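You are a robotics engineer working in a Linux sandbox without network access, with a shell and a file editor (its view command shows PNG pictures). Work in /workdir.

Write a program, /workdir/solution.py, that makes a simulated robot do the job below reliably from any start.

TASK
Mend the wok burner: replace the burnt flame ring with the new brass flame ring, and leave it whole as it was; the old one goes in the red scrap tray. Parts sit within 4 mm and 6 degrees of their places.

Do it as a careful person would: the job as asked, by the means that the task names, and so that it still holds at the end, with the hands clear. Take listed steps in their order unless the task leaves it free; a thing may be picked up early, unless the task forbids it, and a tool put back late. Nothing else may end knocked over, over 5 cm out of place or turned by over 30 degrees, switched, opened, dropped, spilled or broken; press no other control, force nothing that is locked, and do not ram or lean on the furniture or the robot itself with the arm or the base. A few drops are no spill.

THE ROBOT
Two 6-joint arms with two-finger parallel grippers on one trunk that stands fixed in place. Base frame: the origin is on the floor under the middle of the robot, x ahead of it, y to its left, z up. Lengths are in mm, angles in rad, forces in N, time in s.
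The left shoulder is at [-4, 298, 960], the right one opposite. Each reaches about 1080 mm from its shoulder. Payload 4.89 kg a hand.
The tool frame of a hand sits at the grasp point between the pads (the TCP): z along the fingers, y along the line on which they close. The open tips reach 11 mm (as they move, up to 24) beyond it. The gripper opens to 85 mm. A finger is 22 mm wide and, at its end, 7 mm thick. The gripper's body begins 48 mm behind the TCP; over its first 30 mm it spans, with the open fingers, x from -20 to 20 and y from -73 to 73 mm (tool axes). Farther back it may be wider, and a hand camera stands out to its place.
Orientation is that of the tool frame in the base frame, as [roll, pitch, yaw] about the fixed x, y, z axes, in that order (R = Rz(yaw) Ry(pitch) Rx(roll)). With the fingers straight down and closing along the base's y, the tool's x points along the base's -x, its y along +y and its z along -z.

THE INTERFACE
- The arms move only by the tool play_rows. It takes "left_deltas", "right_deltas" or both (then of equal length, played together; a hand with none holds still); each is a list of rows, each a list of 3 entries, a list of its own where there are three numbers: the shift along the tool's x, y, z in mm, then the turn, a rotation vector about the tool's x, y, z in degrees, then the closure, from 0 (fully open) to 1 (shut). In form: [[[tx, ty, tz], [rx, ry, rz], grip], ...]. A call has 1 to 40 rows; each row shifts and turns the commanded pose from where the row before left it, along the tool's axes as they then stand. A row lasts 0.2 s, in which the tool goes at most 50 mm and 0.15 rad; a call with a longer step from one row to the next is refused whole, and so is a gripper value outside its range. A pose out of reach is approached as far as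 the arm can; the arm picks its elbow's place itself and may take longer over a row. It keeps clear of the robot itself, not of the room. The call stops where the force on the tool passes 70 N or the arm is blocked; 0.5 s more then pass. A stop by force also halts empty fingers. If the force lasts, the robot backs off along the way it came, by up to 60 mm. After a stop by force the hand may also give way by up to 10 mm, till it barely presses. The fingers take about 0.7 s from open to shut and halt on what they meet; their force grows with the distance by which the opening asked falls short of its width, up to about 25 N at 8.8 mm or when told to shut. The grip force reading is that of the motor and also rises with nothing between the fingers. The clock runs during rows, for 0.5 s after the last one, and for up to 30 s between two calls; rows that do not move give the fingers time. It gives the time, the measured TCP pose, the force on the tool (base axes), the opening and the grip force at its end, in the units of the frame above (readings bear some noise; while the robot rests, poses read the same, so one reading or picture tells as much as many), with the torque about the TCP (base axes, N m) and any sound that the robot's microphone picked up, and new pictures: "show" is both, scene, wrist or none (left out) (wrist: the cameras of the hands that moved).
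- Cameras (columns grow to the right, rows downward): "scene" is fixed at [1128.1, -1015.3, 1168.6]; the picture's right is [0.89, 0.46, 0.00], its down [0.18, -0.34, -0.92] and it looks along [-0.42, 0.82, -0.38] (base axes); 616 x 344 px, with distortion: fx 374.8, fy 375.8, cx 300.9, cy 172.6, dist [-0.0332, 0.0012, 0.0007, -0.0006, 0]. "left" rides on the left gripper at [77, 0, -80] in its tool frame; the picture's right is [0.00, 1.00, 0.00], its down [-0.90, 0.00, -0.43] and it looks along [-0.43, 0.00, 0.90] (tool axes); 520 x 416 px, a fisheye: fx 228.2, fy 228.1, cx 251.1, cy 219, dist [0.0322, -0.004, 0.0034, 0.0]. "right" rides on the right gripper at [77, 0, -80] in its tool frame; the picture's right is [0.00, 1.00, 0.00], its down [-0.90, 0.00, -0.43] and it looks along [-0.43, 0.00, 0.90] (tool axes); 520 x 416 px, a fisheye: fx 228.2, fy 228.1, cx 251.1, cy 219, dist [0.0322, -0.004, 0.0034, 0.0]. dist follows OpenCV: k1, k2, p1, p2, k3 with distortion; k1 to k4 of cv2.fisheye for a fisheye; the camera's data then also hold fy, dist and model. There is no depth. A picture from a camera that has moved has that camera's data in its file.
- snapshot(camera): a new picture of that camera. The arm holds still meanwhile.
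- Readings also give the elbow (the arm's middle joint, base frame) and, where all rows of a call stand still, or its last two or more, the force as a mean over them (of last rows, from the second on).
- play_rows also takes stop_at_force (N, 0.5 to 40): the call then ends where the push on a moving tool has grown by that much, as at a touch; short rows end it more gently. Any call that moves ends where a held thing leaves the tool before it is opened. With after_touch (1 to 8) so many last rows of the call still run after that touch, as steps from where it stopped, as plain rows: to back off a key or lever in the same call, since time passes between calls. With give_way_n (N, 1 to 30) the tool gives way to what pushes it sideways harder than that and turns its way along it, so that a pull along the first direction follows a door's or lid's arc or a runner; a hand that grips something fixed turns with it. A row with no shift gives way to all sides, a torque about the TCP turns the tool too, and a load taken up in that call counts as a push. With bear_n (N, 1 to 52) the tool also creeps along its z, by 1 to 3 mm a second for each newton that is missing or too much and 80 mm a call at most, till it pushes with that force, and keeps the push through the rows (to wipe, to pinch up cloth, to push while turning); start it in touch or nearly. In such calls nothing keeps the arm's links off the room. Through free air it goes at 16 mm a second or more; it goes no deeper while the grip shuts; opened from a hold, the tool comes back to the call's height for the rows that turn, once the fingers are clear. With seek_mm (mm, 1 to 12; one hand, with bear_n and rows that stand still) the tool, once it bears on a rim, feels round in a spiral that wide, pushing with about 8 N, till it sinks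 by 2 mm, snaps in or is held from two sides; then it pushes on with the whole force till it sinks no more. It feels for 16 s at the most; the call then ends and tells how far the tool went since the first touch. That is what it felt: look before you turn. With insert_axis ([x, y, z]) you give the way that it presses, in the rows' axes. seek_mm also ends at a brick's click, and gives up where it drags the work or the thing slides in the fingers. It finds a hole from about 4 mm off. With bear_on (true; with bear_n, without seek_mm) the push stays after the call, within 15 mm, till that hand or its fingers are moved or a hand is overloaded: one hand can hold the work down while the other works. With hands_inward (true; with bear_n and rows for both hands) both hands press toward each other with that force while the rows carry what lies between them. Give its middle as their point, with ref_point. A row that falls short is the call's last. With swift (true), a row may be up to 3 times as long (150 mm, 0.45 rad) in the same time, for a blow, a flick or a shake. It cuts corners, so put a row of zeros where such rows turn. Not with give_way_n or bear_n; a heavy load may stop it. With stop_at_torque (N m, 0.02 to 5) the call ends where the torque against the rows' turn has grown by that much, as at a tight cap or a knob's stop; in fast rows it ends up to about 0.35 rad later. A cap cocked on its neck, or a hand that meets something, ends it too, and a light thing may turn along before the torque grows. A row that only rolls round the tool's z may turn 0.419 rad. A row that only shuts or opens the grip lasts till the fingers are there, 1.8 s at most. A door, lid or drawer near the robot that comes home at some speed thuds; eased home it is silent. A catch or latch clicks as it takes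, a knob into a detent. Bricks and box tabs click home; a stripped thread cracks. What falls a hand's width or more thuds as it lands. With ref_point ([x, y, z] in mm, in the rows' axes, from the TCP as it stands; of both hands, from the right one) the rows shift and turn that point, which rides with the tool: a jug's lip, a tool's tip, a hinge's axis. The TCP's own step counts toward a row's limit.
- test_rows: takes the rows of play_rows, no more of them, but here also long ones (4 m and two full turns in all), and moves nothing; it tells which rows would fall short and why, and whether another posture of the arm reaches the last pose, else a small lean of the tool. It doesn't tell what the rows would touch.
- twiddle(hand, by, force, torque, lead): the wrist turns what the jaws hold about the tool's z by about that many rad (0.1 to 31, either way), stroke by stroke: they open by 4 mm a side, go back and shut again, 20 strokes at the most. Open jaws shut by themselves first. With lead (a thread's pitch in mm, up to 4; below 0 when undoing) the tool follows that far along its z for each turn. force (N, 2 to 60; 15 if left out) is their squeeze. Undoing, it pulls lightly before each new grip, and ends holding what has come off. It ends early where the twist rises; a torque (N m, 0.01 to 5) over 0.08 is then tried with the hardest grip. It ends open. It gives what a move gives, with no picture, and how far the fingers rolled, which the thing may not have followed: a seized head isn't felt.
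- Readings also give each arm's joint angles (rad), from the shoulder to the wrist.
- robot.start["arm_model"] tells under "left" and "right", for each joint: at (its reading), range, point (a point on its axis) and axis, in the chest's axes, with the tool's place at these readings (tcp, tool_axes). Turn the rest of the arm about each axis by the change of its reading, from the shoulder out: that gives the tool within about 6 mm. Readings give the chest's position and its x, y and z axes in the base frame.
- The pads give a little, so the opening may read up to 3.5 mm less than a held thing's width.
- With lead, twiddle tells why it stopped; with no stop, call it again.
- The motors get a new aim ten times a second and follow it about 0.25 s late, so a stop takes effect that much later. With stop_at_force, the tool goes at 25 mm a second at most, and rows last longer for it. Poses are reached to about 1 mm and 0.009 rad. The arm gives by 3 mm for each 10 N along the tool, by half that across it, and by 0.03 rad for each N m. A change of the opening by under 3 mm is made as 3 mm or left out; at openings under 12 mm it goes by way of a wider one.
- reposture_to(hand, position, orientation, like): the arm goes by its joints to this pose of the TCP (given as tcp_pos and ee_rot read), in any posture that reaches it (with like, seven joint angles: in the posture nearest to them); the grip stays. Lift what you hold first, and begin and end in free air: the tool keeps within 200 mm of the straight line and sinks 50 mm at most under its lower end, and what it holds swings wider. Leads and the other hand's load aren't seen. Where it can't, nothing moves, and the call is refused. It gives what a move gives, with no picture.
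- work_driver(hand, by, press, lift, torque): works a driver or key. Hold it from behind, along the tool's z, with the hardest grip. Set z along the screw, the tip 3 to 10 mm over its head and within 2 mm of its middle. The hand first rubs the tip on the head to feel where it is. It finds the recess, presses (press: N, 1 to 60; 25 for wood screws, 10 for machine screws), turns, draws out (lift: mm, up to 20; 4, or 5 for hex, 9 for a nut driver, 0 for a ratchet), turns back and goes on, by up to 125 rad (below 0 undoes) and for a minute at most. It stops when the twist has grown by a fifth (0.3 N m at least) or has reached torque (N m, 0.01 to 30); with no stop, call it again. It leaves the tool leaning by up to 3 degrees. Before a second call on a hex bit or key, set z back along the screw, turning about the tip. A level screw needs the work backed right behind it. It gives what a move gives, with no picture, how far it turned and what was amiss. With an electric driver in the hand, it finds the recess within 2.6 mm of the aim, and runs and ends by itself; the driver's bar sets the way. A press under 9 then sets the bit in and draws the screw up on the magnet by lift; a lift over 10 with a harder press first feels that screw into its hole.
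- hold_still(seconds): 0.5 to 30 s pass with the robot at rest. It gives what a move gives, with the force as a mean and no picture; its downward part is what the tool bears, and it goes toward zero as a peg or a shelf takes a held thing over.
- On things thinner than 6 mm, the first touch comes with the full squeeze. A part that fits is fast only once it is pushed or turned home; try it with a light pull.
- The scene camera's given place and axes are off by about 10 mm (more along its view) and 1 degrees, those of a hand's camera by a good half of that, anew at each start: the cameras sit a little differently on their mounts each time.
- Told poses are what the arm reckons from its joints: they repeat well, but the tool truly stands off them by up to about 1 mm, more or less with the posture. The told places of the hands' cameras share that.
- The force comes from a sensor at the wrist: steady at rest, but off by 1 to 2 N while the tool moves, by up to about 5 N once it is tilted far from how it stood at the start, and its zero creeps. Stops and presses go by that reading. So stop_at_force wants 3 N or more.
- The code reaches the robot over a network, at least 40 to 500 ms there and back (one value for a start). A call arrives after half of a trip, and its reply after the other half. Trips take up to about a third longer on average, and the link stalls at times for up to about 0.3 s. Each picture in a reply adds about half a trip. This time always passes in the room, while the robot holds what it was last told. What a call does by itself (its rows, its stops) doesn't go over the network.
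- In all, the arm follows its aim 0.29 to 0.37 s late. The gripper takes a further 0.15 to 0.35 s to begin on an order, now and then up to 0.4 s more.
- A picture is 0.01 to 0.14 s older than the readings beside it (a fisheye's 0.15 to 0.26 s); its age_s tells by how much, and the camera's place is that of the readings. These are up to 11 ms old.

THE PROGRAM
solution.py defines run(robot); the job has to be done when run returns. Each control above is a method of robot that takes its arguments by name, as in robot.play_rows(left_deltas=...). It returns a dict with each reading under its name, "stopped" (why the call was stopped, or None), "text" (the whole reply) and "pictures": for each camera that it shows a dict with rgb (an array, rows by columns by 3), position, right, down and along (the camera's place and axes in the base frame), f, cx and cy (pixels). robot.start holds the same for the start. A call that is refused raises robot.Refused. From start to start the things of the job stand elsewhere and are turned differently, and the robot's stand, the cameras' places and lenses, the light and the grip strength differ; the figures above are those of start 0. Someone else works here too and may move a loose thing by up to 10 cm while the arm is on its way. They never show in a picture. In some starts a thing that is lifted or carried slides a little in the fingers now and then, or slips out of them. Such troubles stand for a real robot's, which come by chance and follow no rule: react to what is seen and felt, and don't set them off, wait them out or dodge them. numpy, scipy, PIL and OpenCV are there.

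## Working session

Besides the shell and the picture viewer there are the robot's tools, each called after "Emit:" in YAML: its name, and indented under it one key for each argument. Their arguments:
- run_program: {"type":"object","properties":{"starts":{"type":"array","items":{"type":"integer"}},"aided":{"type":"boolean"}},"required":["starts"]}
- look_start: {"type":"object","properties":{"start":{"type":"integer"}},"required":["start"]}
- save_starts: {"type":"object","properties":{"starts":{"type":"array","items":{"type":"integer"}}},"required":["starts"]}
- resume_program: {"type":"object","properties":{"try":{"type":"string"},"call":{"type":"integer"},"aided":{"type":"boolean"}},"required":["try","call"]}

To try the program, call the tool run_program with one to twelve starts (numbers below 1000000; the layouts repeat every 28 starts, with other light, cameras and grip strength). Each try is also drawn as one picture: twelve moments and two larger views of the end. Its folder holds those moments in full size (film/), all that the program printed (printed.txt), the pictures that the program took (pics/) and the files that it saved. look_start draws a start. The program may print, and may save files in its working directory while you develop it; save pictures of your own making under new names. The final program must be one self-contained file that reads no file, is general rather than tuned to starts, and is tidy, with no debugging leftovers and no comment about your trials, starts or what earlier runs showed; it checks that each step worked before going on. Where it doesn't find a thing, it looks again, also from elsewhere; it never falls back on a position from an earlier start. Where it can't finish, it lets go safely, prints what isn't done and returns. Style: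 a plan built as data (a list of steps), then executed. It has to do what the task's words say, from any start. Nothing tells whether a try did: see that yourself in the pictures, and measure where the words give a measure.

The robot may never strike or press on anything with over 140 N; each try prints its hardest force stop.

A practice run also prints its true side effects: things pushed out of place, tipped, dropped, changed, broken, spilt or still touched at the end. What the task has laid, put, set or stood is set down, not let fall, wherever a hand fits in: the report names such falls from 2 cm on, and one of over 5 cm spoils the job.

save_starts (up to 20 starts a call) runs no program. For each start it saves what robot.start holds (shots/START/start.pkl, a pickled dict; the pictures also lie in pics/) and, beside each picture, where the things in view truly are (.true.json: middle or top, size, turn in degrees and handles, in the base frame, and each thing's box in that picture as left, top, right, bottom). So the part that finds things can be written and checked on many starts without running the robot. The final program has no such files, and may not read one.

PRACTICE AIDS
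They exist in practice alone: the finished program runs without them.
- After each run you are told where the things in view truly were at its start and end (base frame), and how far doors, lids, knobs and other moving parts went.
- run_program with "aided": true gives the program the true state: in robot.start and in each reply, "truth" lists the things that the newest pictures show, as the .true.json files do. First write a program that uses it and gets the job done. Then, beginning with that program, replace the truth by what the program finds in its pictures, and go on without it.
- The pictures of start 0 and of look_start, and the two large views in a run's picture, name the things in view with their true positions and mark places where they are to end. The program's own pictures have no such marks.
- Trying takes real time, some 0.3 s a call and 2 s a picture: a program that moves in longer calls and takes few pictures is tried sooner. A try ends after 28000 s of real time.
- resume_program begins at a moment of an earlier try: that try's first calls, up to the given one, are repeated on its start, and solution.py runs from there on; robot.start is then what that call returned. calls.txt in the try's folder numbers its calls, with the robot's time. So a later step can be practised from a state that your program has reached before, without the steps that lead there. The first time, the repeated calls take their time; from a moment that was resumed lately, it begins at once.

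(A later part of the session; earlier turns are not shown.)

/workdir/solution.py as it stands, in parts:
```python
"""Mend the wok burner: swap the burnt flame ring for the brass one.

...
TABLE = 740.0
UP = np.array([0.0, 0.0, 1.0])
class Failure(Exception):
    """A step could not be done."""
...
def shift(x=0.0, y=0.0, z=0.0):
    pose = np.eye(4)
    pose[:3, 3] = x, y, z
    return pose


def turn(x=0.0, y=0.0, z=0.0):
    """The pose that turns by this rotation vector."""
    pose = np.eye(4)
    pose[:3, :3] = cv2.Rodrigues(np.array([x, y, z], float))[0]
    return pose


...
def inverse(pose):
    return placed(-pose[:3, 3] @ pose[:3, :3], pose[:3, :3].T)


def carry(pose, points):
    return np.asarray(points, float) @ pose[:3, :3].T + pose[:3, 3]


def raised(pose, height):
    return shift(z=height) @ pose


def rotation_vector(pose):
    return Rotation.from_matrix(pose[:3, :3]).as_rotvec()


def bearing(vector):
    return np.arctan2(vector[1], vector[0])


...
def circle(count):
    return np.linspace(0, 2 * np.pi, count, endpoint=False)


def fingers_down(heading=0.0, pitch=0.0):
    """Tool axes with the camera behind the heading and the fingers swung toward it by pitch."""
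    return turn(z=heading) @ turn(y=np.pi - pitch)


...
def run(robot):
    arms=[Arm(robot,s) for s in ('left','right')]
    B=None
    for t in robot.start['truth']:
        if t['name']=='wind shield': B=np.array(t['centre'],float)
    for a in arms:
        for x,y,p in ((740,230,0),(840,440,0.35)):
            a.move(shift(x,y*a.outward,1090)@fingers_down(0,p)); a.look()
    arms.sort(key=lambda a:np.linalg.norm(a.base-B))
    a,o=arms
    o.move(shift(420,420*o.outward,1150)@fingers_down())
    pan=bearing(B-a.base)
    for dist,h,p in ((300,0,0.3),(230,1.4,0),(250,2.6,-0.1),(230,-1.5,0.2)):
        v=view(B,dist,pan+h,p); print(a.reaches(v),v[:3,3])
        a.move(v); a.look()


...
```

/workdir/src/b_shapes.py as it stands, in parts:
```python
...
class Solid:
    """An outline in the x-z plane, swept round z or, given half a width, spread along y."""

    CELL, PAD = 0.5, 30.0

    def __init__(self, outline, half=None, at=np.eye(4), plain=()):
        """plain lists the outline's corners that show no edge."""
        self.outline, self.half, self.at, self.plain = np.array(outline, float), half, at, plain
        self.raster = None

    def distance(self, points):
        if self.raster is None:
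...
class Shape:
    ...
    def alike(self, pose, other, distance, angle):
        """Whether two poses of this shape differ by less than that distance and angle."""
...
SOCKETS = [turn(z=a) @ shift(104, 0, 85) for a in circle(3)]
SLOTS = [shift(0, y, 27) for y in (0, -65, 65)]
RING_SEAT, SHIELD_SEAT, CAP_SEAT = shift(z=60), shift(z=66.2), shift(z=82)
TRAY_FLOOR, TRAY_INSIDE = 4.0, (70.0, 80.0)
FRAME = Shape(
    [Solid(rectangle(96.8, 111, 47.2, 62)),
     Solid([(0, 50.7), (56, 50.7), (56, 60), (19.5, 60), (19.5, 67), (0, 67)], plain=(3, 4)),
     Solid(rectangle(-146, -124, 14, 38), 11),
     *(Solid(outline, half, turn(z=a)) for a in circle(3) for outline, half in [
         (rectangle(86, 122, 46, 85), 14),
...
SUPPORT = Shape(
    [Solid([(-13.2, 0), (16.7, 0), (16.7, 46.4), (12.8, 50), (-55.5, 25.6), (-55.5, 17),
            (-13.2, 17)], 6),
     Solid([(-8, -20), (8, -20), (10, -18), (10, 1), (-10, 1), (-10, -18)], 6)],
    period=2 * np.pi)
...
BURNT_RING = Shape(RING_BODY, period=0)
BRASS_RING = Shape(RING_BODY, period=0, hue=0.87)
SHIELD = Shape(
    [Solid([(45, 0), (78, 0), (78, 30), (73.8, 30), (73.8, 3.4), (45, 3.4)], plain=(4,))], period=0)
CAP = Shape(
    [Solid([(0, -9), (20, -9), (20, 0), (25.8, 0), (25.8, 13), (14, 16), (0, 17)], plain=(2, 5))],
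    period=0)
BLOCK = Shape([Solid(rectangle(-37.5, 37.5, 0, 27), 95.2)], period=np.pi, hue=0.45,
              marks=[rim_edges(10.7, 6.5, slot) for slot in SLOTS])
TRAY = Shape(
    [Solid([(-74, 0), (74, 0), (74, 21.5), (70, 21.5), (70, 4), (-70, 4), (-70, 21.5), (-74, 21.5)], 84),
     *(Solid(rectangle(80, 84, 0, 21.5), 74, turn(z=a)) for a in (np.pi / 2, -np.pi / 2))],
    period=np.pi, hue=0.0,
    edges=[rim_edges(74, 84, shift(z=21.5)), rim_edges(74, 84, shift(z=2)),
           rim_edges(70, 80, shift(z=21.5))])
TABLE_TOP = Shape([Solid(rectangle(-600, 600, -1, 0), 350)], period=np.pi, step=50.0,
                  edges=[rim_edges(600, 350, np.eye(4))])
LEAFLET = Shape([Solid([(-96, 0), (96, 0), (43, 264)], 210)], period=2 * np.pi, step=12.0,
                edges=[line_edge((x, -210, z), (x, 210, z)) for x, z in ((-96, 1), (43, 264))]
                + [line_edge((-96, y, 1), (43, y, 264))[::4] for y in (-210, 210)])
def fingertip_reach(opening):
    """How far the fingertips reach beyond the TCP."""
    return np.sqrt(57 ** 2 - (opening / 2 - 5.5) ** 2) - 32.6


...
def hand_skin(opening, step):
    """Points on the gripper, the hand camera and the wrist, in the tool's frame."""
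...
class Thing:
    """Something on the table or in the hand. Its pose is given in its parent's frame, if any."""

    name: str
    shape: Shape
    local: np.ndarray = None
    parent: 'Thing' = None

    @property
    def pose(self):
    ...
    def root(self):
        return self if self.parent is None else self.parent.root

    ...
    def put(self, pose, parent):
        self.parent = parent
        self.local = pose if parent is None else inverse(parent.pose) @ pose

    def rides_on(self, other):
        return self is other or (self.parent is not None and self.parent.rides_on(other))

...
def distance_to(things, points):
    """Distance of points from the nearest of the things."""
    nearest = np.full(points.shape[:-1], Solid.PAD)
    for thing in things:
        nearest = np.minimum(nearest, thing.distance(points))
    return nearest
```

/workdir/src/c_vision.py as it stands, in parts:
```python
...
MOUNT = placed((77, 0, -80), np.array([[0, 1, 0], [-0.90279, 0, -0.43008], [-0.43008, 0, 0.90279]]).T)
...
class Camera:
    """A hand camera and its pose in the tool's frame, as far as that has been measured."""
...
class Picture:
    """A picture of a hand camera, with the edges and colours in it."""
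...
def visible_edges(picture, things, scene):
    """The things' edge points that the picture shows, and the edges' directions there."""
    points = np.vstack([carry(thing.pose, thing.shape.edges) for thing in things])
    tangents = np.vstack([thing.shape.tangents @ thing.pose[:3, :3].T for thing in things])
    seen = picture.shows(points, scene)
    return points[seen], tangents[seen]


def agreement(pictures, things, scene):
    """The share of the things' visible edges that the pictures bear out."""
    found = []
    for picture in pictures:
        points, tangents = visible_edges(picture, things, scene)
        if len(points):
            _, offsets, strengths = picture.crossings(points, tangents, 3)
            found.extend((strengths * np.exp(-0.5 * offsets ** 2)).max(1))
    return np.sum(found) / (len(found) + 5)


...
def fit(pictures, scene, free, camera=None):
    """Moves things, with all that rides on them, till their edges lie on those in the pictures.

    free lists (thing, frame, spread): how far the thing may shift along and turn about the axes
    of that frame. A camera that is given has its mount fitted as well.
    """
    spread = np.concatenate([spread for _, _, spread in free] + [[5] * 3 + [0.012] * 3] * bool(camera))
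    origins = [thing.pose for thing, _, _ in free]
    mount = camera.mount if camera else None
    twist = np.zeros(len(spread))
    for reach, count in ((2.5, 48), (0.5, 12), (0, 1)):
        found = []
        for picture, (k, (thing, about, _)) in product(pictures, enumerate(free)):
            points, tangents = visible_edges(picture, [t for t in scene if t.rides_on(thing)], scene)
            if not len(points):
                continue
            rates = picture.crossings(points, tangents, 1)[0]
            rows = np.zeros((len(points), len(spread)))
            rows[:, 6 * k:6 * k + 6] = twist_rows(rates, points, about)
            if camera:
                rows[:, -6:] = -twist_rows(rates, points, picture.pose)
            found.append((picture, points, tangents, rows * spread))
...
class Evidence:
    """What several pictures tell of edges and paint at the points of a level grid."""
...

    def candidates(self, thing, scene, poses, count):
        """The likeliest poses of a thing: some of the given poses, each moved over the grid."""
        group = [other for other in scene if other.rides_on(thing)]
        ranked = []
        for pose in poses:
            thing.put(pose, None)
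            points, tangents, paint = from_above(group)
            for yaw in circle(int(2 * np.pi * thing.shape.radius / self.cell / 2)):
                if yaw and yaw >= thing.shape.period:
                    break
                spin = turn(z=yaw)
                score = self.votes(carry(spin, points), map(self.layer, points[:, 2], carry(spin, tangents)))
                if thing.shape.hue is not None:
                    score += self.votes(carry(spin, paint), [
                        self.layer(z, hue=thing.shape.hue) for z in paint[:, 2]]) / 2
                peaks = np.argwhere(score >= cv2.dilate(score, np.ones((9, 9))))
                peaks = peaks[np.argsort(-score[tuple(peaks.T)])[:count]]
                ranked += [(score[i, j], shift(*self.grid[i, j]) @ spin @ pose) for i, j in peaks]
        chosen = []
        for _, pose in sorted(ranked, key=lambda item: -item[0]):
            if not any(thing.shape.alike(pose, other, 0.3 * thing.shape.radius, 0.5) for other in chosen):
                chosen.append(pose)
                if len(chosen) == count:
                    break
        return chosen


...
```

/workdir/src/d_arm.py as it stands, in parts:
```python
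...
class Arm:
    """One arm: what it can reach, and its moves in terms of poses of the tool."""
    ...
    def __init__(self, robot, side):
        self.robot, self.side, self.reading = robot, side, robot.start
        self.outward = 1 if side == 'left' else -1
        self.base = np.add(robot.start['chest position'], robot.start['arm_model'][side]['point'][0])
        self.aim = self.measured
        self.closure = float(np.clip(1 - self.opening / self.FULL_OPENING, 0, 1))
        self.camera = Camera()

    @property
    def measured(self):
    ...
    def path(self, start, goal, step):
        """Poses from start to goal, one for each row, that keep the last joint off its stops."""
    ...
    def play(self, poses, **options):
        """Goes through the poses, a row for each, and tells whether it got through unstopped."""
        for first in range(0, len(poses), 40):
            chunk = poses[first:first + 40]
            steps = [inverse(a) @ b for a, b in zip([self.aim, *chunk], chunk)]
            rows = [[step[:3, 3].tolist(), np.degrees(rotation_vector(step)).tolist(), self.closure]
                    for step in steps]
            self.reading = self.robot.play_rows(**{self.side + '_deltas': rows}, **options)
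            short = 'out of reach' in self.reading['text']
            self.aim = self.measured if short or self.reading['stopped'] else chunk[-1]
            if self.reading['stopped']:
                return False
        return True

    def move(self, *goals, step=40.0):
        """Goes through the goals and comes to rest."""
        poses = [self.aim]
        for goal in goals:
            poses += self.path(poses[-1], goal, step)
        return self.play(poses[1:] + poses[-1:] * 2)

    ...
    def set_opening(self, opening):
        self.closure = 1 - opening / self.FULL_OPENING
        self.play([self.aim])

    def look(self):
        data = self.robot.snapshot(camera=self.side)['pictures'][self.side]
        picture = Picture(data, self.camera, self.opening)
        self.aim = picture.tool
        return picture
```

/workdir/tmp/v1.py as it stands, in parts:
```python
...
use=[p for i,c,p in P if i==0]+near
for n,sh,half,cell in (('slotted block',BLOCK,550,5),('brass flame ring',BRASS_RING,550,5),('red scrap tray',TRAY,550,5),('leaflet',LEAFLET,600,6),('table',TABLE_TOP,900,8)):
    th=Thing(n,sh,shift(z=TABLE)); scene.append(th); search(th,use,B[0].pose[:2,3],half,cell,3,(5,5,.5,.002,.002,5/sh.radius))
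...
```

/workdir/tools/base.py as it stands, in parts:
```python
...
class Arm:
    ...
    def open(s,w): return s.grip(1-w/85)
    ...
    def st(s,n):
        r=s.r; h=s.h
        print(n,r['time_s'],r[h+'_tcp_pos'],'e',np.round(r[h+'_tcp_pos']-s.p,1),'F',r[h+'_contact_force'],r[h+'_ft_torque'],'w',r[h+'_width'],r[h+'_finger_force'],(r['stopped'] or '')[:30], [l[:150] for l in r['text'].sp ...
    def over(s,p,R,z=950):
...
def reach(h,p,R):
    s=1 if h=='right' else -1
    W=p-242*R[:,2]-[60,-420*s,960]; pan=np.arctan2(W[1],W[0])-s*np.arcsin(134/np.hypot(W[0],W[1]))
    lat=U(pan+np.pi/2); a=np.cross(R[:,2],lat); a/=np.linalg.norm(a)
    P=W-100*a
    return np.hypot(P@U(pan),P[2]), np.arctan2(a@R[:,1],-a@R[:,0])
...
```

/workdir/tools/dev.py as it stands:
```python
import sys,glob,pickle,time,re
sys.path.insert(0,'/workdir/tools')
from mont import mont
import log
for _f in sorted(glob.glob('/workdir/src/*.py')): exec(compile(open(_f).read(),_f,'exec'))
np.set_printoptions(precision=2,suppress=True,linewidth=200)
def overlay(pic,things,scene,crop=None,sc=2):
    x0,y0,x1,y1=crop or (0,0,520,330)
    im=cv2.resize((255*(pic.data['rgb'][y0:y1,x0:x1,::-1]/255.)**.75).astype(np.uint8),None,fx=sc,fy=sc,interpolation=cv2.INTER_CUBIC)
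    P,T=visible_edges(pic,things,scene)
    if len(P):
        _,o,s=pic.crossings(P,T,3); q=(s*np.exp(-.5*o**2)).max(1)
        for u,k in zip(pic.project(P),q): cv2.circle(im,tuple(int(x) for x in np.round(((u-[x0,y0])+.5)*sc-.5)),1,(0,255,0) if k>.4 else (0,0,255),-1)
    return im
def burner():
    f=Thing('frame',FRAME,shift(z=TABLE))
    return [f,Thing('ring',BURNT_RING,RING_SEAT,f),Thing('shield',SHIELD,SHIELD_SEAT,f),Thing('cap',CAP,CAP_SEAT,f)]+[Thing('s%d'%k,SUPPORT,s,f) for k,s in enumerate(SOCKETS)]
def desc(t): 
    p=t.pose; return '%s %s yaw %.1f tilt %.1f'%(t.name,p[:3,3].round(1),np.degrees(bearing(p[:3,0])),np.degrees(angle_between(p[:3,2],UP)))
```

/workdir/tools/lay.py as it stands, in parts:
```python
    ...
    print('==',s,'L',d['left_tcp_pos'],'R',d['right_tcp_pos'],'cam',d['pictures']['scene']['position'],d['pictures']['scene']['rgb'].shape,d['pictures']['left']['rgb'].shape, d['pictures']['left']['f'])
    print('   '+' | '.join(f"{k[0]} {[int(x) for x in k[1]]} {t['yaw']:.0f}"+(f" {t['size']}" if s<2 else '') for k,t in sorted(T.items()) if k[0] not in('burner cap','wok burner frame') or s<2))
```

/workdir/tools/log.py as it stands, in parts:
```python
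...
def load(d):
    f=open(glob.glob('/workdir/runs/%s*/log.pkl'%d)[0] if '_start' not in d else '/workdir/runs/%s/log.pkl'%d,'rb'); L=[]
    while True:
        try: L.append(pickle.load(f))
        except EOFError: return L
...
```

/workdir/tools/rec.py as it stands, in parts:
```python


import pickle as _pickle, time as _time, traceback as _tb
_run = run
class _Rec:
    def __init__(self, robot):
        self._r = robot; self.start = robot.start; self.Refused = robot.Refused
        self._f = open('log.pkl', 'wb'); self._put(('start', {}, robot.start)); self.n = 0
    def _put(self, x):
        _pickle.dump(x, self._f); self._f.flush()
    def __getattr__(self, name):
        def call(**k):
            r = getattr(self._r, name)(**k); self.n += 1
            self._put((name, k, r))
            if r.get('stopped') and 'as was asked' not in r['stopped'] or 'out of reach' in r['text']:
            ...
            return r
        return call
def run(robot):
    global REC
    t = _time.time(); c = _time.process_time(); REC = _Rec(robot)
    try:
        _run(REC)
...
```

```bash
cd /workdir; grep -h -i "STOP" runs/008_start0/printed.txt | head -3 | cut -c1-400
python - <<'E'
s=open('src/c_vision.py').read()
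s=s.replace("visible_edges(picture, [t for t in scene if t.rides_on(thing)], scene)","visible_edges(picture, [thing], scene)")
s=s.replace("Moves things, with all that rides on them, till their edges lie on those in the pictures.","Moves things till their edges lie on those in the pictures.")
s=s.replace("def candidates(self, thing, scene, poses, count):","def candidates(self, thing, scene, poses, count, possible):")
s=s.replace("[:count]]\n                ranked","[:4 * count]]\n                ranked")
s=s.replace("""            if not any(thing.shape.alike(pose, other, 0.3 * thing.shape.radius, 0.5) for other in chosen):
""","""            known = any(thing.shape.alike(pose, other, 0.3 * thing.shape.radius, 0.5) for other in chosen)
            if not known and possible(pose):
""")
open('src/c_vision.py','w').write(s)
s=open('src/b_shapes.py').read()
s=s.replace("CELL, PAD = 0.5, 30.0","CELL, PAD = 0.5, 40.0")
open('src/b_shapes.py','w').write(s)
E
cat > src/e_grasps.py <<'E'

# ---------------------------------------------------------------- grasps and places

@dataclass(eq=False)
class Grasp:
    """The tool's pose in a part's frame, the opening to come with and the part's width there."""

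    pose: np.ndarray
    opening: int
    width: float
    cost: float
    kind: tuple


def wall_grasps(radius, top, lowest, opening, width, pitches):
    """One finger inside a round wall and one outside, their lowest corners at that height."""
    for azimuth, side, pitch in product(circle(24), (-1, 1), pitches):
        height = lowest + fingertip_reach(width) * np.cos(pitch) + 11 * abs(np.sin(pitch))
        pose = (turn(z=azimuth) @ shift(radius - 1.3 * abs(pitch), 0, top)
                @ fingers_down(side * np.pi / 2, pitch) @ shift(z=(top - height) / np.cos(pitch)))
        yield Grasp(pose, opening, width, 4 * abs(pitch), (side, pitch))


@lru_cache(maxsize=None)
def grasps_of(shape):
    if shape is SUPPORT:
        return [Grasp(shift(z=33) @ fingers_down(heading, pitch), 34, 12.0,
                      2 * abs(pitch) + (heading == 0), (heading, pitch))
                for heading, pitch in product((np.pi, 0), np.linspace(-0.6, 0.6, 9))]
    if shape is CAP:
        return [Grasp(shift(z=1.7 + 20.6 * np.cos(pitch) + 11 * np.sin(pitch))
                      @ fingers_down(heading, pitch), 72, 51.6, 4 * pitch, (pitch,))
                for heading, pitch in product(circle(24), (0, 0.25))]
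    if shape is SHIELD:
        return list(wall_grasps(75.5, 30, 8, 26, 4.9, (0, 0.25)))
    return list(wall_grasps(31.1, 22, 8, 42, 25.5, (0, 0.15, 0.3, 0.45, 0.6, 0.75)))


@dataclass(eq=False)
class Place:
    """Poses for a part, best first, in the frame of the thing that takes it (or else the base's).

    depth is how far the part sinks into a fitting place; any_yaw lets it stand turned any way.
    """

    name: str
    on: Thing
    poses: list
    depth: float = 0.0
    any_yaw: bool = False

    def in_base(self, pose):
        return pose if self.on is None else self.on.pose @ pose


@dataclass
class Step:
    part: Thing
    place: Place

    def __str__(self):
        return f'put the {self.part.name} {self.place.name}'

E
cat > src/f_cell.py <<'E'

# ---------------------------------------------------------------- the work table

class Mishap(Exception):
    """Something went otherwise than planned; the step can be tried again."""


class Bench:
    """What is known of the table, and how to look at it and move over it."""

    FOUND = 0.45

    def __init__(self, robot):
        self.arms = [Arm(robot, side) for side in ('left', 'right')]
        self.arm = None
        self.hand = Thing('hand', None, np.eye(4))
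        self.load = self.grasp = None
        self.frame = Thing('burner frame', FRAME)
        self.burnt_ring = Thing('burnt flame ring', BURNT_RING, RING_SEAT, self.frame)
        self.shield = Thing('wind shield', SHIELD, SHIELD_SEAT, self.frame)
        self.cap = Thing('burner cap', CAP, CAP_SEAT, self.frame)
        self.supports = [Thing(f'pan support {k + 1}', SUPPORT, socket, self.frame)
                         for k, socket in enumerate(SOCKETS)]
        self.block = Thing('slotted block', BLOCK)
        self.brass_ring = Thing('brass flame ring', BRASS_RING)
        self.tray = Thing('scrap tray', TRAY)
        self.leaflet = Thing('leaflet', LEAFLET)
        self.table = Thing('table', TABLE_TOP)
        self.things = [self.frame, self.burnt_ring, self.shield, self.cap, *self.supports,
                       self.block, self.brass_ring, self.tray, self.leaflet]

    @property
    def scene(self):
        """The things whose places are known."""
        return [thing for thing in self.things if thing.root.local is not None]

    def on_table(self, point, margin=0.0):
        if self.table.local is None:
            return True
        return bool(np.all(abs(carry(inverse(self.table.pose), point)[:2]) < TABLE_TOP.high[:2] - margin))

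    # -- moving

    def reaches(self, tool, spare=0.0):
        """Whether the arm gets there, and stays well off the wall behind the table."""
        if self.table.local is not None:
            wrist_line = carry(inverse(self.table.pose) @ tool, [(0, 0, 0), (0, 0, -242)])
            if wrist_line[:, 1].max() > TABLE_TOP.high[1] - 180:
                return False
        return self.arm.reaches(tool, spare)

    def clearance(self, tool, opening, ignoring=None, step=6.0):
        """The room round the hand, and round its load unless that is to be ignored."""
        points = hand_skin(int(np.clip(opening, 0, 85)), step)
        if self.load not in (None, ignoring):
            points = np.vstack([points, carry(self.load.local, self.load.shape.skin)])
        points = carry(tool, points)
        others = [thing for thing in self.scene if thing not in (self.load, ignoring)]
        return min(distance_to(others, points).min(), points[:, 2].min() - TABLE)

    def check_hold(self):
        """Raises a mishap if the load has left the fingers."""
        self.hand.local = self.arm.aim
        if self.load and self.arm.opening < max(self.grasp.width - 7, self.grasp.width / 3):
            part, self.load = self.load, None
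            note('LOST', part.name, self.arm.opening, part.pose[:3, 3])  # dev
            part.put(part.pose, None)
            raise Slip(part)

    def go(self, *goals, step=40.0):
        through = self.arm.move(*goals, step=step)
        if not through:
            self.arm.rest()
        self.check_hold()
        if not through:
            raise Mishap('the arm was stopped on its way')

    def feel(self, way, force=6.0, step=5.0):
        """A guarded move; tells how much of the way was left at a touch."""
        left = np.linalg.norm(way) - self.arm.feel(way, force, step)
        self.check_hold()
        return left

    def travel(self, goal):
        """Up as far as is needed to clear everything, across, and down by feel."""
        start, opening = self.arm.aim, max(self.arm.opening, self.arm.asked_opening)
        for height in np.arange(min(start[2, 3], goal[2, 3]), TABLE + 500, 10.0):
            a, b = (raised(pose, max(height - pose[2, 3], 0)) for pose in (start, goal))
            if all(self.clearance(pose, opening) > 16 for pose in [b, a, *self.arm.path(a, b, 20)]):
                break
        self.go(a, a, b, step=30.0 if self.load else 45.0)
        drop = b[2, 3] - goal[2, 3]
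        if drop > 1:
            if self.feel(-drop * UP) > 1:
                self.go(b)
                raise Mishap('something is in the way')
            self.arm.rest()

    # -- looking

    def look(self):
        picture = self.arm.look()
        self.hand.local = picture.tool
        return picture

    def viewpoint(self, target, distance, swing, pitch):
        """A free pose of the tool that shows the target from about that side, if there is one."""
        ahead = bearing(target - self.arm.base)
        for more, lean, farther in product((0, -0.4, -0.7), (0, 0.3, 0.6), (0, 50, 100)):
            axes = fingers_down(ahead + swing * (1 + more), pitch + lean)
            camera = axes @ MOUNT
            sight = camera[:3, :3] @ (0, -np.sin(0.3), np.cos(0.3))
            tool = shift(*target - (distance + farther) * sight - camera[:3, 3]) @ axes
            if self.reaches(tool, 5) and self.clearance(tool, 85) > 30:
                return tool
        return None

    def views(self, target, sides):
        """Pictures of the target from these sides: (distance, swing off the arm's bearing, pitch)."""
        pictures = []
        for side in sides:
            tool = self.viewpoint(target, *side)
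            if tool is not None:
                if not self.load:
                    self.arm.asked_opening = Arm.FULL_OPENING
                self.travel(tool)
                pictures.append(self.look())
        return pictures

    def standing(self, thing, pose=None):
        """The thing's pose, or that one, set upright on the table."""
        pose = thing.pose if pose is None else pose
        rest = 0 if thing is self.table else -thing.shape.low[2]
        return shift(*pose[:2, 3], TABLE + rest) @ turn(z=bearing(pose[:3, 0]))

    def fit_standing(self, thing, pictures, spread, rise=0.6):
        """Fits a thing that stands on the table, and tells how well the pictures agree."""
        thing.put(self.standing(thing), None)
        swivel = spread / thing.shape.radius * bool(thing.shape.period)
        fit(pictures, self.scene, [(thing, thing.pose, (spread, spread, rise, 0.002, 0.002, swivel))])
        return agreement(pictures, [thing], self.scene)

    def search(self, thing, pictures, centre, half, possible=None, rise=0.6):
        """Seeks a standing thing within half of the centre, and tells whether it is found."""
        former, cell = thing.local, 4 + half / 300
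        thing.put(self.standing(thing, np.eye(4)), None)
        evidence = Evidence(pictures, centre, half, cell)
        scene = self.scene + [thing] * (thing not in self.things)
        fitted = [(0.0, former)]
        for pose in evidence.candidates(thing, scene, [thing.pose], 4,
                                        possible or (lambda pose: self.on_table(pose[:3, 3]))):
            thing.put(pose, None)
            fitted.append((self.fit_standing(thing, pictures, cell, rise), thing.local))
        score, pose = max(fitted, key=lambda item: item[0])
        thing.local = pose if score > self.FOUND else former
        note('search', thing.name, [round(s, 2) for s, _ in fitted[1:]], told(pose))  # dev
        return score > self.FOUND

    def find(self, thing, pictures, centre, half, possible=None):
        """Seeks a standing thing in the pictures, and failing that in more from elsewhere."""
        if pictures and self.search(thing, pictures, centre, half, possible):
            return
        for offset, swing in (((0, 0), 0), ((-1, 0), 1), ((1, 0), -1), ((0, -1), 1), ((0, 1), -1)):
            target = np.r_[centre[:2] + np.multiply(offset, min(half, 400) / 2), TABLE]
            pictures += self.views(target, [(400, 0.3 * swing, 0.2), (370, 1.5 * swing or 1.5, 0)])
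            if pictures and self.search(thing, pictures, centre, half, possible):
                return
        raise Failure(f'the {thing.name} is not to be found')

    def find_burner(self, robot):
        """Seeks the burner from where the hands are, turning them if need be."""
        pictures = [Picture(robot.start['pictures'][arm.side], arm.camera, arm.opening)
                    for arm in self.arms]
        for swing in (0, 0.8, -0.8):
            for arm in self.arms:
                arm.move(shift(*arm.aim[:3, 3]) @ fingers_down(swing * -arm.outward, 0.45))
                pictures.append(arm.look())
            if self.search(self.frame, pictures, (750, 0), 700, rise=3.0):
                return pictures
        raise Failure('the burner is not to be found')

    def calibrate(self, pictures, things):
        """Measures how the camera sits on the hand, together with the things' places."""
        for thing in things:
            thing.put(self.standing(thing), None)
        fit([picture for picture in pictures if picture.camera is self.arm.camera], self.scene,
            [(thing, thing.pose, (4, 4, 0.3, 0.001, 0.001, 4 / thing.shape.radius)) for thing in things],
            self.arm.camera)
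        note('mount', told(inverse(MOUNT) @ self.arm.camera.mount), [told(t.pose) for t in things])  # dev

    def survey(self, robot):
        """Finds everything, chooses the arm to work with and draws the other one back."""
        pictures = self.find_burner(robot)
        burner = self.frame.middle
        self.arm, idle = sorted(self.arms, key=lambda arm: np.linalg.norm(arm.base - burner))
        idle.move(shift(*idle.base + (350, 0, 190)) @ fingers_down())
        pictures += self.views(burner, [(400, 0, 0.3), (370, 1.6, 0)])
        self.calibrate(pictures, [self.frame])
        loose = [self.block, self.brass_ring, self.tray]
        for thing in loose:
            self.find(thing, pictures, burner, 520)
        self.calibrate(pictures, [self.frame, *loose])
        self.find_table(pictures, [self.frame, *loose])
        self.search(self.leaflet, pictures, self.table.middle, 550)
        pictures += self.views(burner + 30 * UP, [(220, 2.6, 0), (200, 0.4, 0.2), (230, -1.6, 0.1)])
        self.calibrate(pictures, [self.frame, *loose])
        self.turn_valve_right(pictures[-5:])
        return pictures

    def find_table(self, pictures, things):
        """Finds the table under the things. Its y axis is to point away from the robot."""
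        middles = np.array([thing.middle for thing in things])
        self.find(self.table, pictures, middles.mean(0), 420,
                  lambda pose: np.all(abs(carry(inverse(pose), middles)[:, :2]) < TABLE_TOP.high[:2] - 30))
        if inverse(self.table.pose)[1, 3] > 0:
            self.table.local = self.table.pose @ turn(z=np.pi)

    def turn_valve_right(self, pictures):
        """The frame looks much the same at each third of a turn; only its valve tells them apart."""
        def score(pose):
            self.frame.local = pose
            return agreement(pictures, [self.frame], self.scene)

        self.frame.local = max([self.frame.pose @ turn(z=a) for a in circle(3)], key=score)


class Slip(Mishap):
    """A part has left the fingers."""

    def __init__(self, part):
        super().__init__(f'the {part.name} slipped from the fingers')
        self.part = part

E
python - <<'E'
s=open('/workdir/src/d_arm.py').read()
s=s.replace("        self.closure = float(np.clip(1 - self.opening / self.FULL_OPENING, 0, 1))\n","        self.asked_opening = min(self.opening, self.FULL_OPENING)\n")
s=s.replace("""        for first in range(0, len(poses), 40):
""","""        closure = 1 - self.asked_opening / self.FULL_OPENING
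        for first in range(0, len(poses), 40):
""").replace(".tolist(), self.closure]",".tolist(), closure]")
s=s.replace("""        self.closure = 1 - opening / self.FULL_OPENING
        self.play([self.aim])
""","""        self.asked_opening = opening
        self.play([self.aim])

    def rest(self):
        self.play([self.aim] * 2)
""")
open('/workdir/src/d_arm.py','w').write(s)
E
cat > src/g_job.py <<'E'

# ---------------------------------------------------------------- handling the parts

class Fitter(Bench):
    """Takes parts up and puts them in their places."""

    HOVER = 45.0

    # -- choosing

    def room_for(self, tool, grasp, part):
        """The least room round the open hand on its way down to this pose; 0 if out of reach."""
        if not all(self.reaches(raised(tool, height), 6) for height in (0, 80)):
            return 0.0
        return min(self.clearance(raised(tool, height), grasp.opening, part, 4.0)
                   for height in (0, 12, 25, self.HOVER))

    def wrist_turn(self, tool, other):
        return abs(self.arm.swing(tool)[0] - self.arm.swing(other)[0])

    def goal_for(self, part, grasp, held, place, coming_from):
        """The best of the place's poses for a part that is held so, or None."""
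        others = [thing for thing in self.scene if thing not in (part, place.on)]
        for pose in place.poses:
            if not place.depth and distance_to(
                    others, carry(place.in_base(pose), part.shape.skin)).min() < 35:
                continue
            goals = [pose @ turn(z=yaw) for yaw in (circle(24) if place.any_yaw else [0])]
            tools = [place.in_base(goal) @ inverse(held) for goal in goals]
            options = [(goal, tool) for goal, tool in zip(goals, tools) if self.reaches(tool, 6)]
            for goal, tool in sorted(options, key=lambda item: self.wrist_turn(item[1], coming_from)):
                if self.room_for(tool, grasp, part) > 1.5:
                    return goal
        return None

    def grasp_for(self, part, place):
        """The best grasp that serves both where the part is and where it is to go."""
        options, hopeless = [], set()
        for grasp in sorted(grasps_of(part.shape), key=lambda grasp: grasp.cost):
            if options and grasp.cost > min(cost for cost, _ in options):
                break
            tool = part.pose @ grasp.pose
            room = 0 if grasp.kind in hopeless else self.room_for(tool, grasp, part)
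            if room < 1.5:
                continue
            goal = self.goal_for(part, grasp, inverse(grasp.pose), place, tool)
            if goal is None:
                hopeless.update([grasp.kind] * place.any_yaw)
                continue
            turning = (self.wrist_turn(tool, self.arm.aim) / 2
                       + self.wrist_turn(tool, place.in_base(goal) @ grasp.pose))
            options.append((grasp.cost + 0.05 * turning + 0.5 / room, grasp))
        return min(options, key=lambda item: item[0])[1] if options else None

    # -- seeing

    def keep_track(self, thing, picture):
        """Fits a standing thing anew, and tells whether it is still about where it was."""
        former = thing.local
        score = self.fit_standing(thing, [picture], 2.5)
        note('track', thing.name, round(score, 2), told(inverse(former) @ thing.pose))  # dev
        if score < self.FOUND:
            thing.local = former
            if not self.search(thing, [picture], thing.middle, 130):
                self.find(thing, [], thing.middle, 160)
            return False
        return True

    def fit_seated(self, part, pictures):
        """Fits a part that sits in another, and tells how well the pictures agree."""
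        about = part.pose @ shift(*part.shape.middle)
        fit(pictures, self.scene, [(part, about, (1.2, 1.2, 1.2, 0.025, 0.025, 0.025 * bool(part.shape.period)))])
        return agreement(pictures, [part], self.scene)

    def fit_held(self, picture):
        """Fits the load in the fingers, which fix it far better across the pads than along them."""
        part, former = self.load, self.load.local
        firm = part.shape is SUPPORT
        spread = (2.5, 0.4, 2.5, 0.004, 0.06, 0.004) if firm else (2.5, 1.5, 2.5, 0.06, 0.06, 0.01)
        fit([picture], self.scene, [(part, picture.tool, spread)])
        score = agreement([picture], [part], self.scene)
        note('held', part.name, round(score, 2), told(part.local @ inverse(former)))  # dev
        return score

    # -- taking and placing

    def take(self, part, place):
        for _ in range(4):
            grasp = self.grasp_for(part, place)
            if grasp is None:
                raise Failure(f'no grasp takes the {part.name} there')
            self.arm.asked_opening = grasp.opening
            self.travel(raised(part.pose @ grasp.pose, self.HOVER))
            picture = self.look()
            if self.keep_track(part.root, picture):
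                break
        else:
            raise Mishap(f'the {part.name} does not stay put')
        note('take', part.name, grasp.kind, round(self.arm.swing(self.arm.aim)[0], 2), round(agreement([picture], [part], self.scene), 2))  # dev
        tool = part.pose @ grasp.pose
        self.go(raised(tool, self.HOVER - 10), step=10.0)
        if self.feel(-(self.HOVER - 10) * UP) > 1.5:
            self.go(raised(tool, self.HOVER))
            raise Mishap(f'the fingers met something at the {part.name}')
        self.arm.rest()
        self.arm.set_opening(0)
        note('grip', self.arm.opening, self.arm.reading[self.arm.side + '_contact_force'], told(inverse(tool) @ self.arm.measured))  # dev
        if abs(self.arm.opening - grasp.width) > 3:
            self.arm.set_opening(grasp.opening)
            self.go(raised(tool, self.HOVER))
            raise Mishap(f'the fingers missed the {part.name}')
        self.load, self.grasp = part, grasp
        part.parent, part.local = self.hand, inverse(grasp.pose)
        if self.feel(30 * UP, force=25.0) > 1:
            raise Mishap(f'the {part.name} is stuck')

    def line_up(self, place):
        """Brings the load just over its place, by sight of both, and gives its goal there."""
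        part, goal = self.load, None
        for _ in range(6):
            if goal is None or not self.reaches(place.in_base(goal) @ inverse(part.local)):
                goal = self.goal_for(part, self.grasp, part.local, place, self.arm.aim)
            if goal is None:
                raise Mishap(f'the {part.name} cannot get to its place as it is held')
            hover = raised(place.in_base(goal) @ inverse(part.local), max(place.depth + 17, 36))
            self.travel(hover)
            picture = self.look()
            self.fit_held(picture)
            if place.on and not self.keep_track(place.on, picture):
                goal = None
            elif part.shape.alike(raised(place.in_base(goal), max(place.depth + 17, 36)), part.pose, 6, 0.1):
                return goal
        raise Mishap(f'the {part.name} cannot be lined up')

    def steer_to(self, tool):
        """Goes to the pose and makes good what the joints' friction leaves of the way."""
        self.go(tool, step=8.0)
        for _ in range(3):
            miss = (tool - self.arm.measured)[:3, 3] * (1, 1, 0) + self.arm.skew
            if np.linalg.norm(miss) < 0.45:
                break
            self.go(shift(*miss * 0.8) @ self.arm.aim)
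        note('steer', _, miss)  # dev

    def lower_into(self, place, goal):
        """Lowers the load by feel, trying close by if it lands on the rim."""
        part, seat = self.load, place.in_base(goal)
        tool = seat @ inverse(part.local)
        tries = [(0, 0)] + [(0, 1.0), (0, -1.0), (2, 0), (-2, 0), (0, 2.0), (0, -2.0)] * bool(place.depth)
        for offset in tries:
            above = raised(shift(*seat[:3, :2] @ offset) @ tool, place.depth + 4)
            self.steer_to(above)
            self.feel(-(place.depth + 8) * UP, force=5.0, step=1.3)
            short = self.arm.aim[2, 3] - tool[2, 3]
            note('lower', offset, round(short, 1), self.arm.reading[self.arm.side + '_contact_force'], told(inverse(tool) @ self.arm.measured))  # dev
            if short < 2.5:
                return
            self.go(raised(self.arm.aim, above[2, 3] - self.arm.aim[2, 3]), step=5.0)
        raise Mishap(f'the {part.name} does not go home')

    def let_go(self, on):
        part = self.load
        part.put(part.pose, on)
        self.load = None
        self.arm.set_opening(self.grasp.opening)
        self.go(raised(self.arm.aim, self.HOVER), step=12.0)

    def sits(self, part, place, goal, pictures):
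        """Whether the pictures show the part well set at its goal."""
        part.put(place.in_base(goal), place.on)
        score = self.fit_seated(part, pictures)
        note('sits', part.name, round(score, 2), told(inverse(goal) @ part.local))  # dev
        return score > 0.3 and part.shape.alike(goal, part.local, 3.0 if place.depth else 6.0, 0.08)

    def do(self, step):
        part, place = step.part, step.place
        self.take(part, place)
        goal = self.line_up(place)
        self.lower_into(place, goal)
        self.let_go(place.on)
        picture = self.look()
        if place.on:
            self.keep_track(place.on, picture)
        if not self.sits(part, place, goal, [picture]):
            note('NOT SEATED')  # dev

    # -- the plan

    def table_place(self, part):
        """Spots well inside the table's edges, those near the burner first."""
        spots = carry(self.table.pose, np.mgrid[-600:600:20, -350:350:20, 0:1].reshape(3, -1).T)
        spots = [spot for spot in spots if self.on_table(spot, part.shape.radius + 40)
                 and self.reaches(shift(*spot + 60 * UP) @ fingers_down(bearing(spot - self.arm.base)), 20)]
        spots.sort(key=lambda spot: np.linalg.norm(spot - self.frame.middle)
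                   + 150 * (not self.on_table(spot, part.shape.radius + 110)))
        return Place('on the table', None, [self.standing(part, shift(*spot)) for spot in spots], any_yaw=True)

    def plan(self):
        frame = self.frame
        slots = [Place('in the slotted block', self.block, [slot, slot @ turn(z=np.pi)], 20) for slot in SLOTS]
        in_tray = sorted(product((0, -6, 6, -12, 12), (0, -11, 11, -22, 22)), key=np.linalg.norm)
        tray = Place('in the scrap tray', self.tray, [shift(x, y, TRAY_FLOOR) for x, y in in_tray], any_yaw=True)
        return [
            *map(Step, self.supports, slots),
            Step(self.cap, self.table_place(self.cap)),
            Step(self.shield, self.table_place(self.shield)),
            Step(self.burnt_ring, tray),
            Step(self.brass_ring, Place('on the burner', frame, [RING_SEAT], 7, any_yaw=True)),
            Step(self.shield, Place('back on the burner', frame, [SHIELD_SEAT], 16)),
            Step(self.cap, Place('back on the burner', frame, [CAP_SEAT], 9)),
            *(Step(support, Place('back in its socket', frame, [socket], 20))
              for support, socket in reversed(list(zip(self.supports, SOCKETS)))),
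        ]


def run(robot):
    fitter = Fitter(robot)
    fitter.survey(robot)
    for step in fitter.plan():
        note('==', step)  # dev
        fitter.do(step)
    fitter.go(raised(fitter.arm.aim, 60))
E
python - <<'E'
s=open('/workdir/src/d_arm.py').read()
s=s.replace("""        self.aim = picture.tool
""","""        self.aim = picture.tool
        self.skew = (self.measured - picture.tool)[:3, 3] * (1, 1, 0)
""").replace("""        self.camera = Camera()
""","""        self.camera = Camera()
        self.skew = np.zeros(3)
""")
open('/workdir/src/d_arm.py','w').write(s)
E
cat > tools/notes.py <<'E'

def told(pose):
    if pose is None: return None
    return '<%.1f %.1f %.1f|%.1f %.1f %.1f>' % (*pose[:3, 3], *np.degrees(rotation_vector(pose)))
def note(*a):
    print('[%d]' % globals().get('REC').n if globals().get('REC') else '', *[np.round(x, 1) if isinstance(x, np.ndarray) else x for x in a], flush=True)
np.set_printoptions(legacy='1.25', suppress=True)
E
cat > build.sh <<'E'
#!/bin/bash
cd /workdir
if [ "$1" = final ]; then cat src/*.py | grep -v '# dev$' > solution.py
else cat src/*.py tools/notes.py $1 tools/rec.py > solution.py; fi
python -c "import ast;ast.parse(open('solution.py').read())" && wc -l solution.py
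E
chmod +x build.sh; sed -i "s#^np.set_printoptions#exec(open('/workdir/tools/notes.py').read())\nnp.set_printoptions#" tools/dev.py; ./build.sh
```

```text
cap down 92.2 [602.2, 191.5, 777.7] e [1.2 0.4 0. ] F [0.1, -0.1, 0.7] [0.03, 0.01, 0.0] w 51.6 24.8 stopped in row 5 (right hand): 
shield down 141.2 [421.9, 116.6, 777.7] e [ 1.2 -0.3  0. ] F [-0.6, -0.6, 1.6] [0.12, -0.07, -0.01] w 3.2 20.4 stopped in row 9 (right hand): 
ring at 169.8 [844.6, -207.0, 855.5] e [ 0.9 -0.8  0. ] F [0.0, -0.2, 1.5] [0.03, 0.04, 0.01] w 45.1 0.4 stopped in row 6 (right hand): 
1270 solution.py
```

Emit:
run_program:
  starts: [0,1]

```text
start 0: the program ran to its end; ended at 541 s after 250 calls; force stops 0; side effects: none; picture: runs/014_start0/film.png
truly, at the start (base frame, mm): wok burner frame middle [836.0, -240.0, 782.0], turned -60.0 degrees; wind shield middle [844.0, -236.0, 821.0], turned -60.0 degrees; brass flame ring middle [568.0, -92.0, 751.0], turned 34.0 degrees; burner cap middle [844.0, -236.0, 826.0], turned -60.0 degrees; pan support middle [917.0, -194.0, 840.0], turned 30.0 degrees; pan support middle [771.0, -193.0, 840.0], turned 150.0 degrees; pan support middle [843.0, -321.0, 840.0], turned -90.0 degrees; burnt flame ring middle [844.0, -236.0, 811.0], turned -60.0 degrees; red scrap tray top [1030.0, -440.0, 744.0], turned -41.0 degrees; slotted block middle [700.0, 7.0, 753.0], turned -45.0 degrees
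truly, at the end (base frame, mm): wok burner frame middle [836.0, -240.0, 782.0], turned -60.0 degrees; wind shield middle [844.0, -236.0, 821.0], turned -62.0 degrees; brass flame ring middle [844.0, -236.0, 811.0], turned 32.0 degrees; burner cap middle [844.0, -236.0, 826.0], turned -58.0 degrees; pan support middle [917.0, -194.0, 840.0], turned 30.0 degrees; pan support middle [772.0, -194.0, 840.0], turned 150.0 degrees; pan support middle [844.0, -321.0, 840.0], turned -91.0 degrees; burnt flame ring middle [1028.0, -436.0, 755.0], turned -57.0 degrees; red scrap tray top [1030.0, -440.0, 744.0], turned -41.0 degrees; leaflet middle [989.0, 83.0, 873.0], turned -51.0 degrees; red scrap tray middle [1030.0, -440.0, 751.0], turned -41.0 degrees; slotted block middle [702.0, 9.0, 753.0], turned -45.0 degrees
burner frame 0.79 <0.2 -0.0 0.7|-0.0 -0.1 0.0>
[165] sits wind shield 0.77 <-0.2 0.8 0.1|0.1 -0.2 -0.0>
[165] == put the burner cap back on the burner
[169] track burner cap 0.66 <-0.8 0.5 0.1|0.4 -0.0 -0.0>
[169] take burner cap (0,) -1.05 0.66
[173] grip 52.1 [-0.4, -0.3, 0.6] <0.3 -0.4 0.9|-0.5 0.0 -0.1>
[178] held burner cap 0.49 <-0.4 -0.2 0.7|0.1 0.3 0.0>
[178] track burner frame 0.81 <-0.2 0.1 -0.1|0.0 0.0 -0.0>
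[182] steer 2 [-0.1  0.7  0. ]
[183] lower (0, 0) -1.3 [0.3, -0.6, 0.6] <0.5 0.2 1.3|-0.2 -0.0 -0.1>
[186] track burner frame 0.81 <0.2 0.1 -0.1|-0.0 0.0 -0.0>
[186] sits burner cap 0.85 <0.1 0.3 0.1|-0.9 0.1 0.0>
[186] == put the pan support 3 back in its socket
[190] track slotted block 0.88 <-0.1 -0.0 0.1|0.0 -0.0 0.0>
[190] take pan support 3 (3.141592653589793, 0.0) -2.35 0.68
[194] grip 11.9 [-0.2, -0.3, 0.5] <0.1 -0.3 0.2|-0.3 -0.2 -0.1>
[199] held pan support 3 0.6 <0.9 -0.7 -1.2|-0.1 0.0 -0.1>
[199] track burner frame 0.75 <0.0 -0.5 -0.3|0.1 -0.0 -0.0>
[200] steer 0 [-0.3  0.1  0. ]
[201] lower (0, 0) 0.4 [-0.6, -0.4, -1.3] <-0.0 -0.6 -0.4|-0.1 0.2 -0.1>
[204] track burner frame 0.75 <0.4 0.1 0.0|-0.0 -0.0 -0.0>
[204] sits pan support 3 0.62 <0.1 0.4 0.1|0.3 0.3 0.2>
[204] == put the pan support 2 back in its socket
[208] track slotted block 0.88 <0.3 0.1 -0.4|0.0 -0.0 -0.0>
[208] take pan support 2 (3.141592653589793, 0.0) -2.35 0.76
[212] grip 11.9 [0.1, -0.8, 0.6] <-0.4 -0.1 0.2|0.4 0.0 0.5>
[217] held pan support 2 0.52 <1.2 -0.5 -1.2|-0.2 0.5 -0.1>
[217] track burner frame 0.75 <-0.5 0.1 0.3|-0.1 0.0 0.2>
[221] steer 2 [ 0.5 -0.3  0. ]
[222] lower (0, 0) -0.2 [-0.5, -0.6, -2.0] <-0.7 0.1 0.2|-0.1 0.2 0.2>
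[225] track burner frame 0.75 <0.1 0.4 -0.0|0.0 0.0 -0.0>
[225] sits pan support 2 0.63 <-1.1 -0.2 -0.2|-0.2 0.5 -0.5>
[225] == put the pan support 1 back in its socket
[229] track slotted block 0.92 <-0.0 -0.2 0.7|-0.0 -0.0 0.1>
[229] take pan support 1 (3.141592653589793, -0.15000000000000002) -2.34 0.74
[233] grip 11.9 [-0.2, -0.5, 0.1] <-0.1 -0.3 0.1|0.0 -0.2 0.4>
[238] held pan support 1 0.64 <2.2 0.4 -1.7|-0.1 0.6 0.1>
[238] track burner frame 0.78 <0.3 0.0 -0.3|0.1 -0.0 -0.1>
[242] steer 2 [-1.   0.1 -0. ]
[243] lower (0, 0) 6.8 [0.0, -0.2, -1.9] <0.8 -0.5 -6.7|0.1 -0.0 -0.0>
[245] steer 0 [-0.1  0.1 -0. ]
[246] lower (0, 1.0) 1.4 [0.4, -1.3, -1.7] <0.2 -0.7 -1.4|-0.4 0.0 0.0>
[249] track burner frame 0.75 <0.1 -0.0 -0.0|0.0 -0.0 0.0>
[249] sits pan support 1 0.6 <-1.9 -0.2 -0.4|-1.3 1.1 -0.8>
real 533 cpu 46 calls 250

start 1: the program ran to its end; ended at 590 s after 263 calls; force stops 0; side effects: none; picture: runs/014_start1/film.png
truly, at the start (base frame, mm): wok burner frame middle [801.0, 315.0, 782.0], turned 13.0 degrees; wind shield middle [799.0, 324.0, 821.0], turned 13.0 degrees; brass flame ring middle [530.0, 220.0, 751.0], turned 142.0 degrees; burner cap middle [799.0, 324.0, 826.0], turned 13.0 degrees; pan support middle [780.0, 406.0, 840.0], turned 103.0 degrees; pan support middle [737.0, 266.0, 840.0], turned -137.0 degrees; pan support middle [880.0, 299.0, 840.0], turned -17.0 degrees; burnt flame ring middle [799.0, 324.0, 811.0], turned 13.0 degrees; red scrap tray top [1102.0, 272.0, 744.0], turned -38.0 degrees; slotted block middle [540.0, 400.0, 753.0], turned 0.0 degrees; leaflet middle [793.0, 655.0, 873.0], turned -14.0 degrees
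truly, at the end (base frame, mm): wok burner frame middle [801.0, 315.0, 782.0], turned 13.0 degrees; wind shield middle [798.0, 324.0, 821.0], turned 11.0 degrees; brass flame ring middle [799.0, 323.0, 811.0], turned 140.0 degrees; burner cap middle [799.0, 324.0, 826.0], turned 13.0 degrees; pan support middle [780.0, 406.0, 840.0], turned 103.0 degrees; pan support middle [737.0, 266.0, 840.0], turned -137.0 degrees; pan support middle [880.0, 299.0, 840.0], turned -17.0 degrees; burnt flame ring middle [1092.0, 277.0, 755.0], turned 23.0 degrees; red scrap tray top [1102.0, 272.0, 744.0], turned -38.0 degrees; leaflet middle [793.0, 655.0, 873.0], turned -14.0 degrees; slotted block middle [540.0, 401.0, 753.0], turned 0.0 degrees; red scrap tray middle [1102.0, 272.0, 751.0], turned -38.0 degrees
tted block 0.79 <-0.6 -0.0 0.1|-0.0 0.1 0.3>
[177] take pan support 3 (3.141592653589793, 0.0) -1.57 0.77
[181] grip 12.0 [-0.2, 0.6, 0.2] <0.6 0.1 0.1|-0.2 -0.1 0.1>
[186] held pan support 3 0.72 <1.1 -0.3 -1.5|-0.0 0.6 -0.1>
[186] track burner frame 0.76 <0.1 -0.1 -0.3|0.1 0.0 -0.1>
[190] steer 2 [-0.8 -0.5  0. ]
[191] lower (0, 0) 0.5 [0.0, 0.6, -1.2] <-0.3 0.4 -0.5|0.1 -0.1 0.1>
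[194] track burner frame 0.79 <-0.2 0.0 0.0|-0.0 -0.0 -0.0>
[194] sits pan support 3 0.67 <0.0 -1.1 0.3|-1.2 0.3 -0.5>
[194] == put the pan support 2 back in its socket
[198] track slotted block 0.84 <0.3 0.1 0.1|0.0 -0.0 -0.3>
[198] take pan support 2 (3.141592653589793, 0.0) -1.57 0.79
[202] grip 12.0 [1.2, 1.1, 0.6] <-0.0 0.3 0.1|0.1 -0.2 0.3>
[207] held pan support 2 0.7 <-2.5 -0.2 0.6|-0.0 -0.4 0.0>
[207] track burner frame 0.82 <0.4 0.2 0.0|-0.1 -0.0 0.2>
[208] steer 0 [-0.4  0.2  0. ]
[209] lower (0, 0) 16.1 [2.7, 2.3, -0.3] <-1.7 -0.7 -16.1|-0.2 -0.3 0.0>
[211] steer 0 [-0.4  0.2  0. ]
[212] lower (0, 1.0) 15.7 [3.0, 2.3, -0.6] <-1.4 -1.7 -15.7|-0.2 -0.6 0.0>
[217] steer 2 [0.5 0.2 0. ]
[218] lower (0, -1.0) 16.2 [2.7, 2.6, -0.9] <-1.1 0.5 -16.2|-0.2 -0.4 0.0>
[220] steer 0 [-0.3  0.1  0. ]
[221] lower (2, 0) 18.4 [0.5, 0.6, -2.1] <1.5 -0.9 -18.4|-0.1 -0.2 0.0>
[223] steer 0 [-0.3 -0.2  0. ]
[224] lower (-2, 0) -1.0 [1.5, 1.4, -1.7] <-2.9 -0.8 1.0|-0.1 -0.2 0.0>
[227] track burner frame 0.81 <-0.1 -0.1 0.2|-0.0 0.0 -0.0>
[227] sits pan support 2 0.64 <-0.5 0.3 -0.6|-0.1 0.6 -0.2>
[227] == put the pan support 1 back in its socket
[231] track slotted block 0.84 <0.1 -0.1 0.2|-0.0 -0.0 0.0>
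[231] take pan support 1 (3.141592653589793, 0.0) -1.58 0.79
[235] grip 12.0 [0.7, 0.4, 0.4] <0.6 0.3 0.3|-0.1 0.1 0.0>
[238] held pan support 1 0.56 <-1.8 -0.0 -0.4|-0.0 0.2 0.1>
[238] track burner frame 0.9 <0.1 0.0 -0.0|0.1 -0.0 -0.2>
[242] steer 2 [-0.3  0.5  0. ]
[243] lower (0, 0) 15.9 [0.5, 0.0, -2.0] <-0.9 0.7 -15.9|-0.3 -0.0 -0.1>
[248] steer 2 [0.4 0.4 0. ]
[249] lower (0, 1.0) 14.5 [3.9, -2.1, -3.2] <-1.1 -0.5 -14.5|-0.6 -0.2 0.0>
[251] steer 0 [-0.2  0.2  0. ]
[252] lower (0, -1.0) 16.2 [0.4, -0.2, -1.3] <-0.9 1.3 -16.2|-0.4 0.1 -0.1>
[254] steer 0 [0.4 0.2 0. ]
[255] lower (2, 0) 18.5 [-0.2, -1.6, -1.1] <1.0 0.4 -18.5|-0.3 -0.0 -0.1>
[258] steer 1 [-0.1  0.4  0. ]
[259] lower (-2, 0) -0.2 [0.6, 1.1, -0.9] <-2.6 0.3 0.3|-0.3 0.1 0.0>
[262] track burner frame 0.9 <-0.2 0.3 0.1|0.0 -0.0 -0.0>
[262] sits pan support 1 0.6 <-0.3 -0.4 0.5|-0.5 0.2 -0.1>
real 570 cpu 50 calls 263
```

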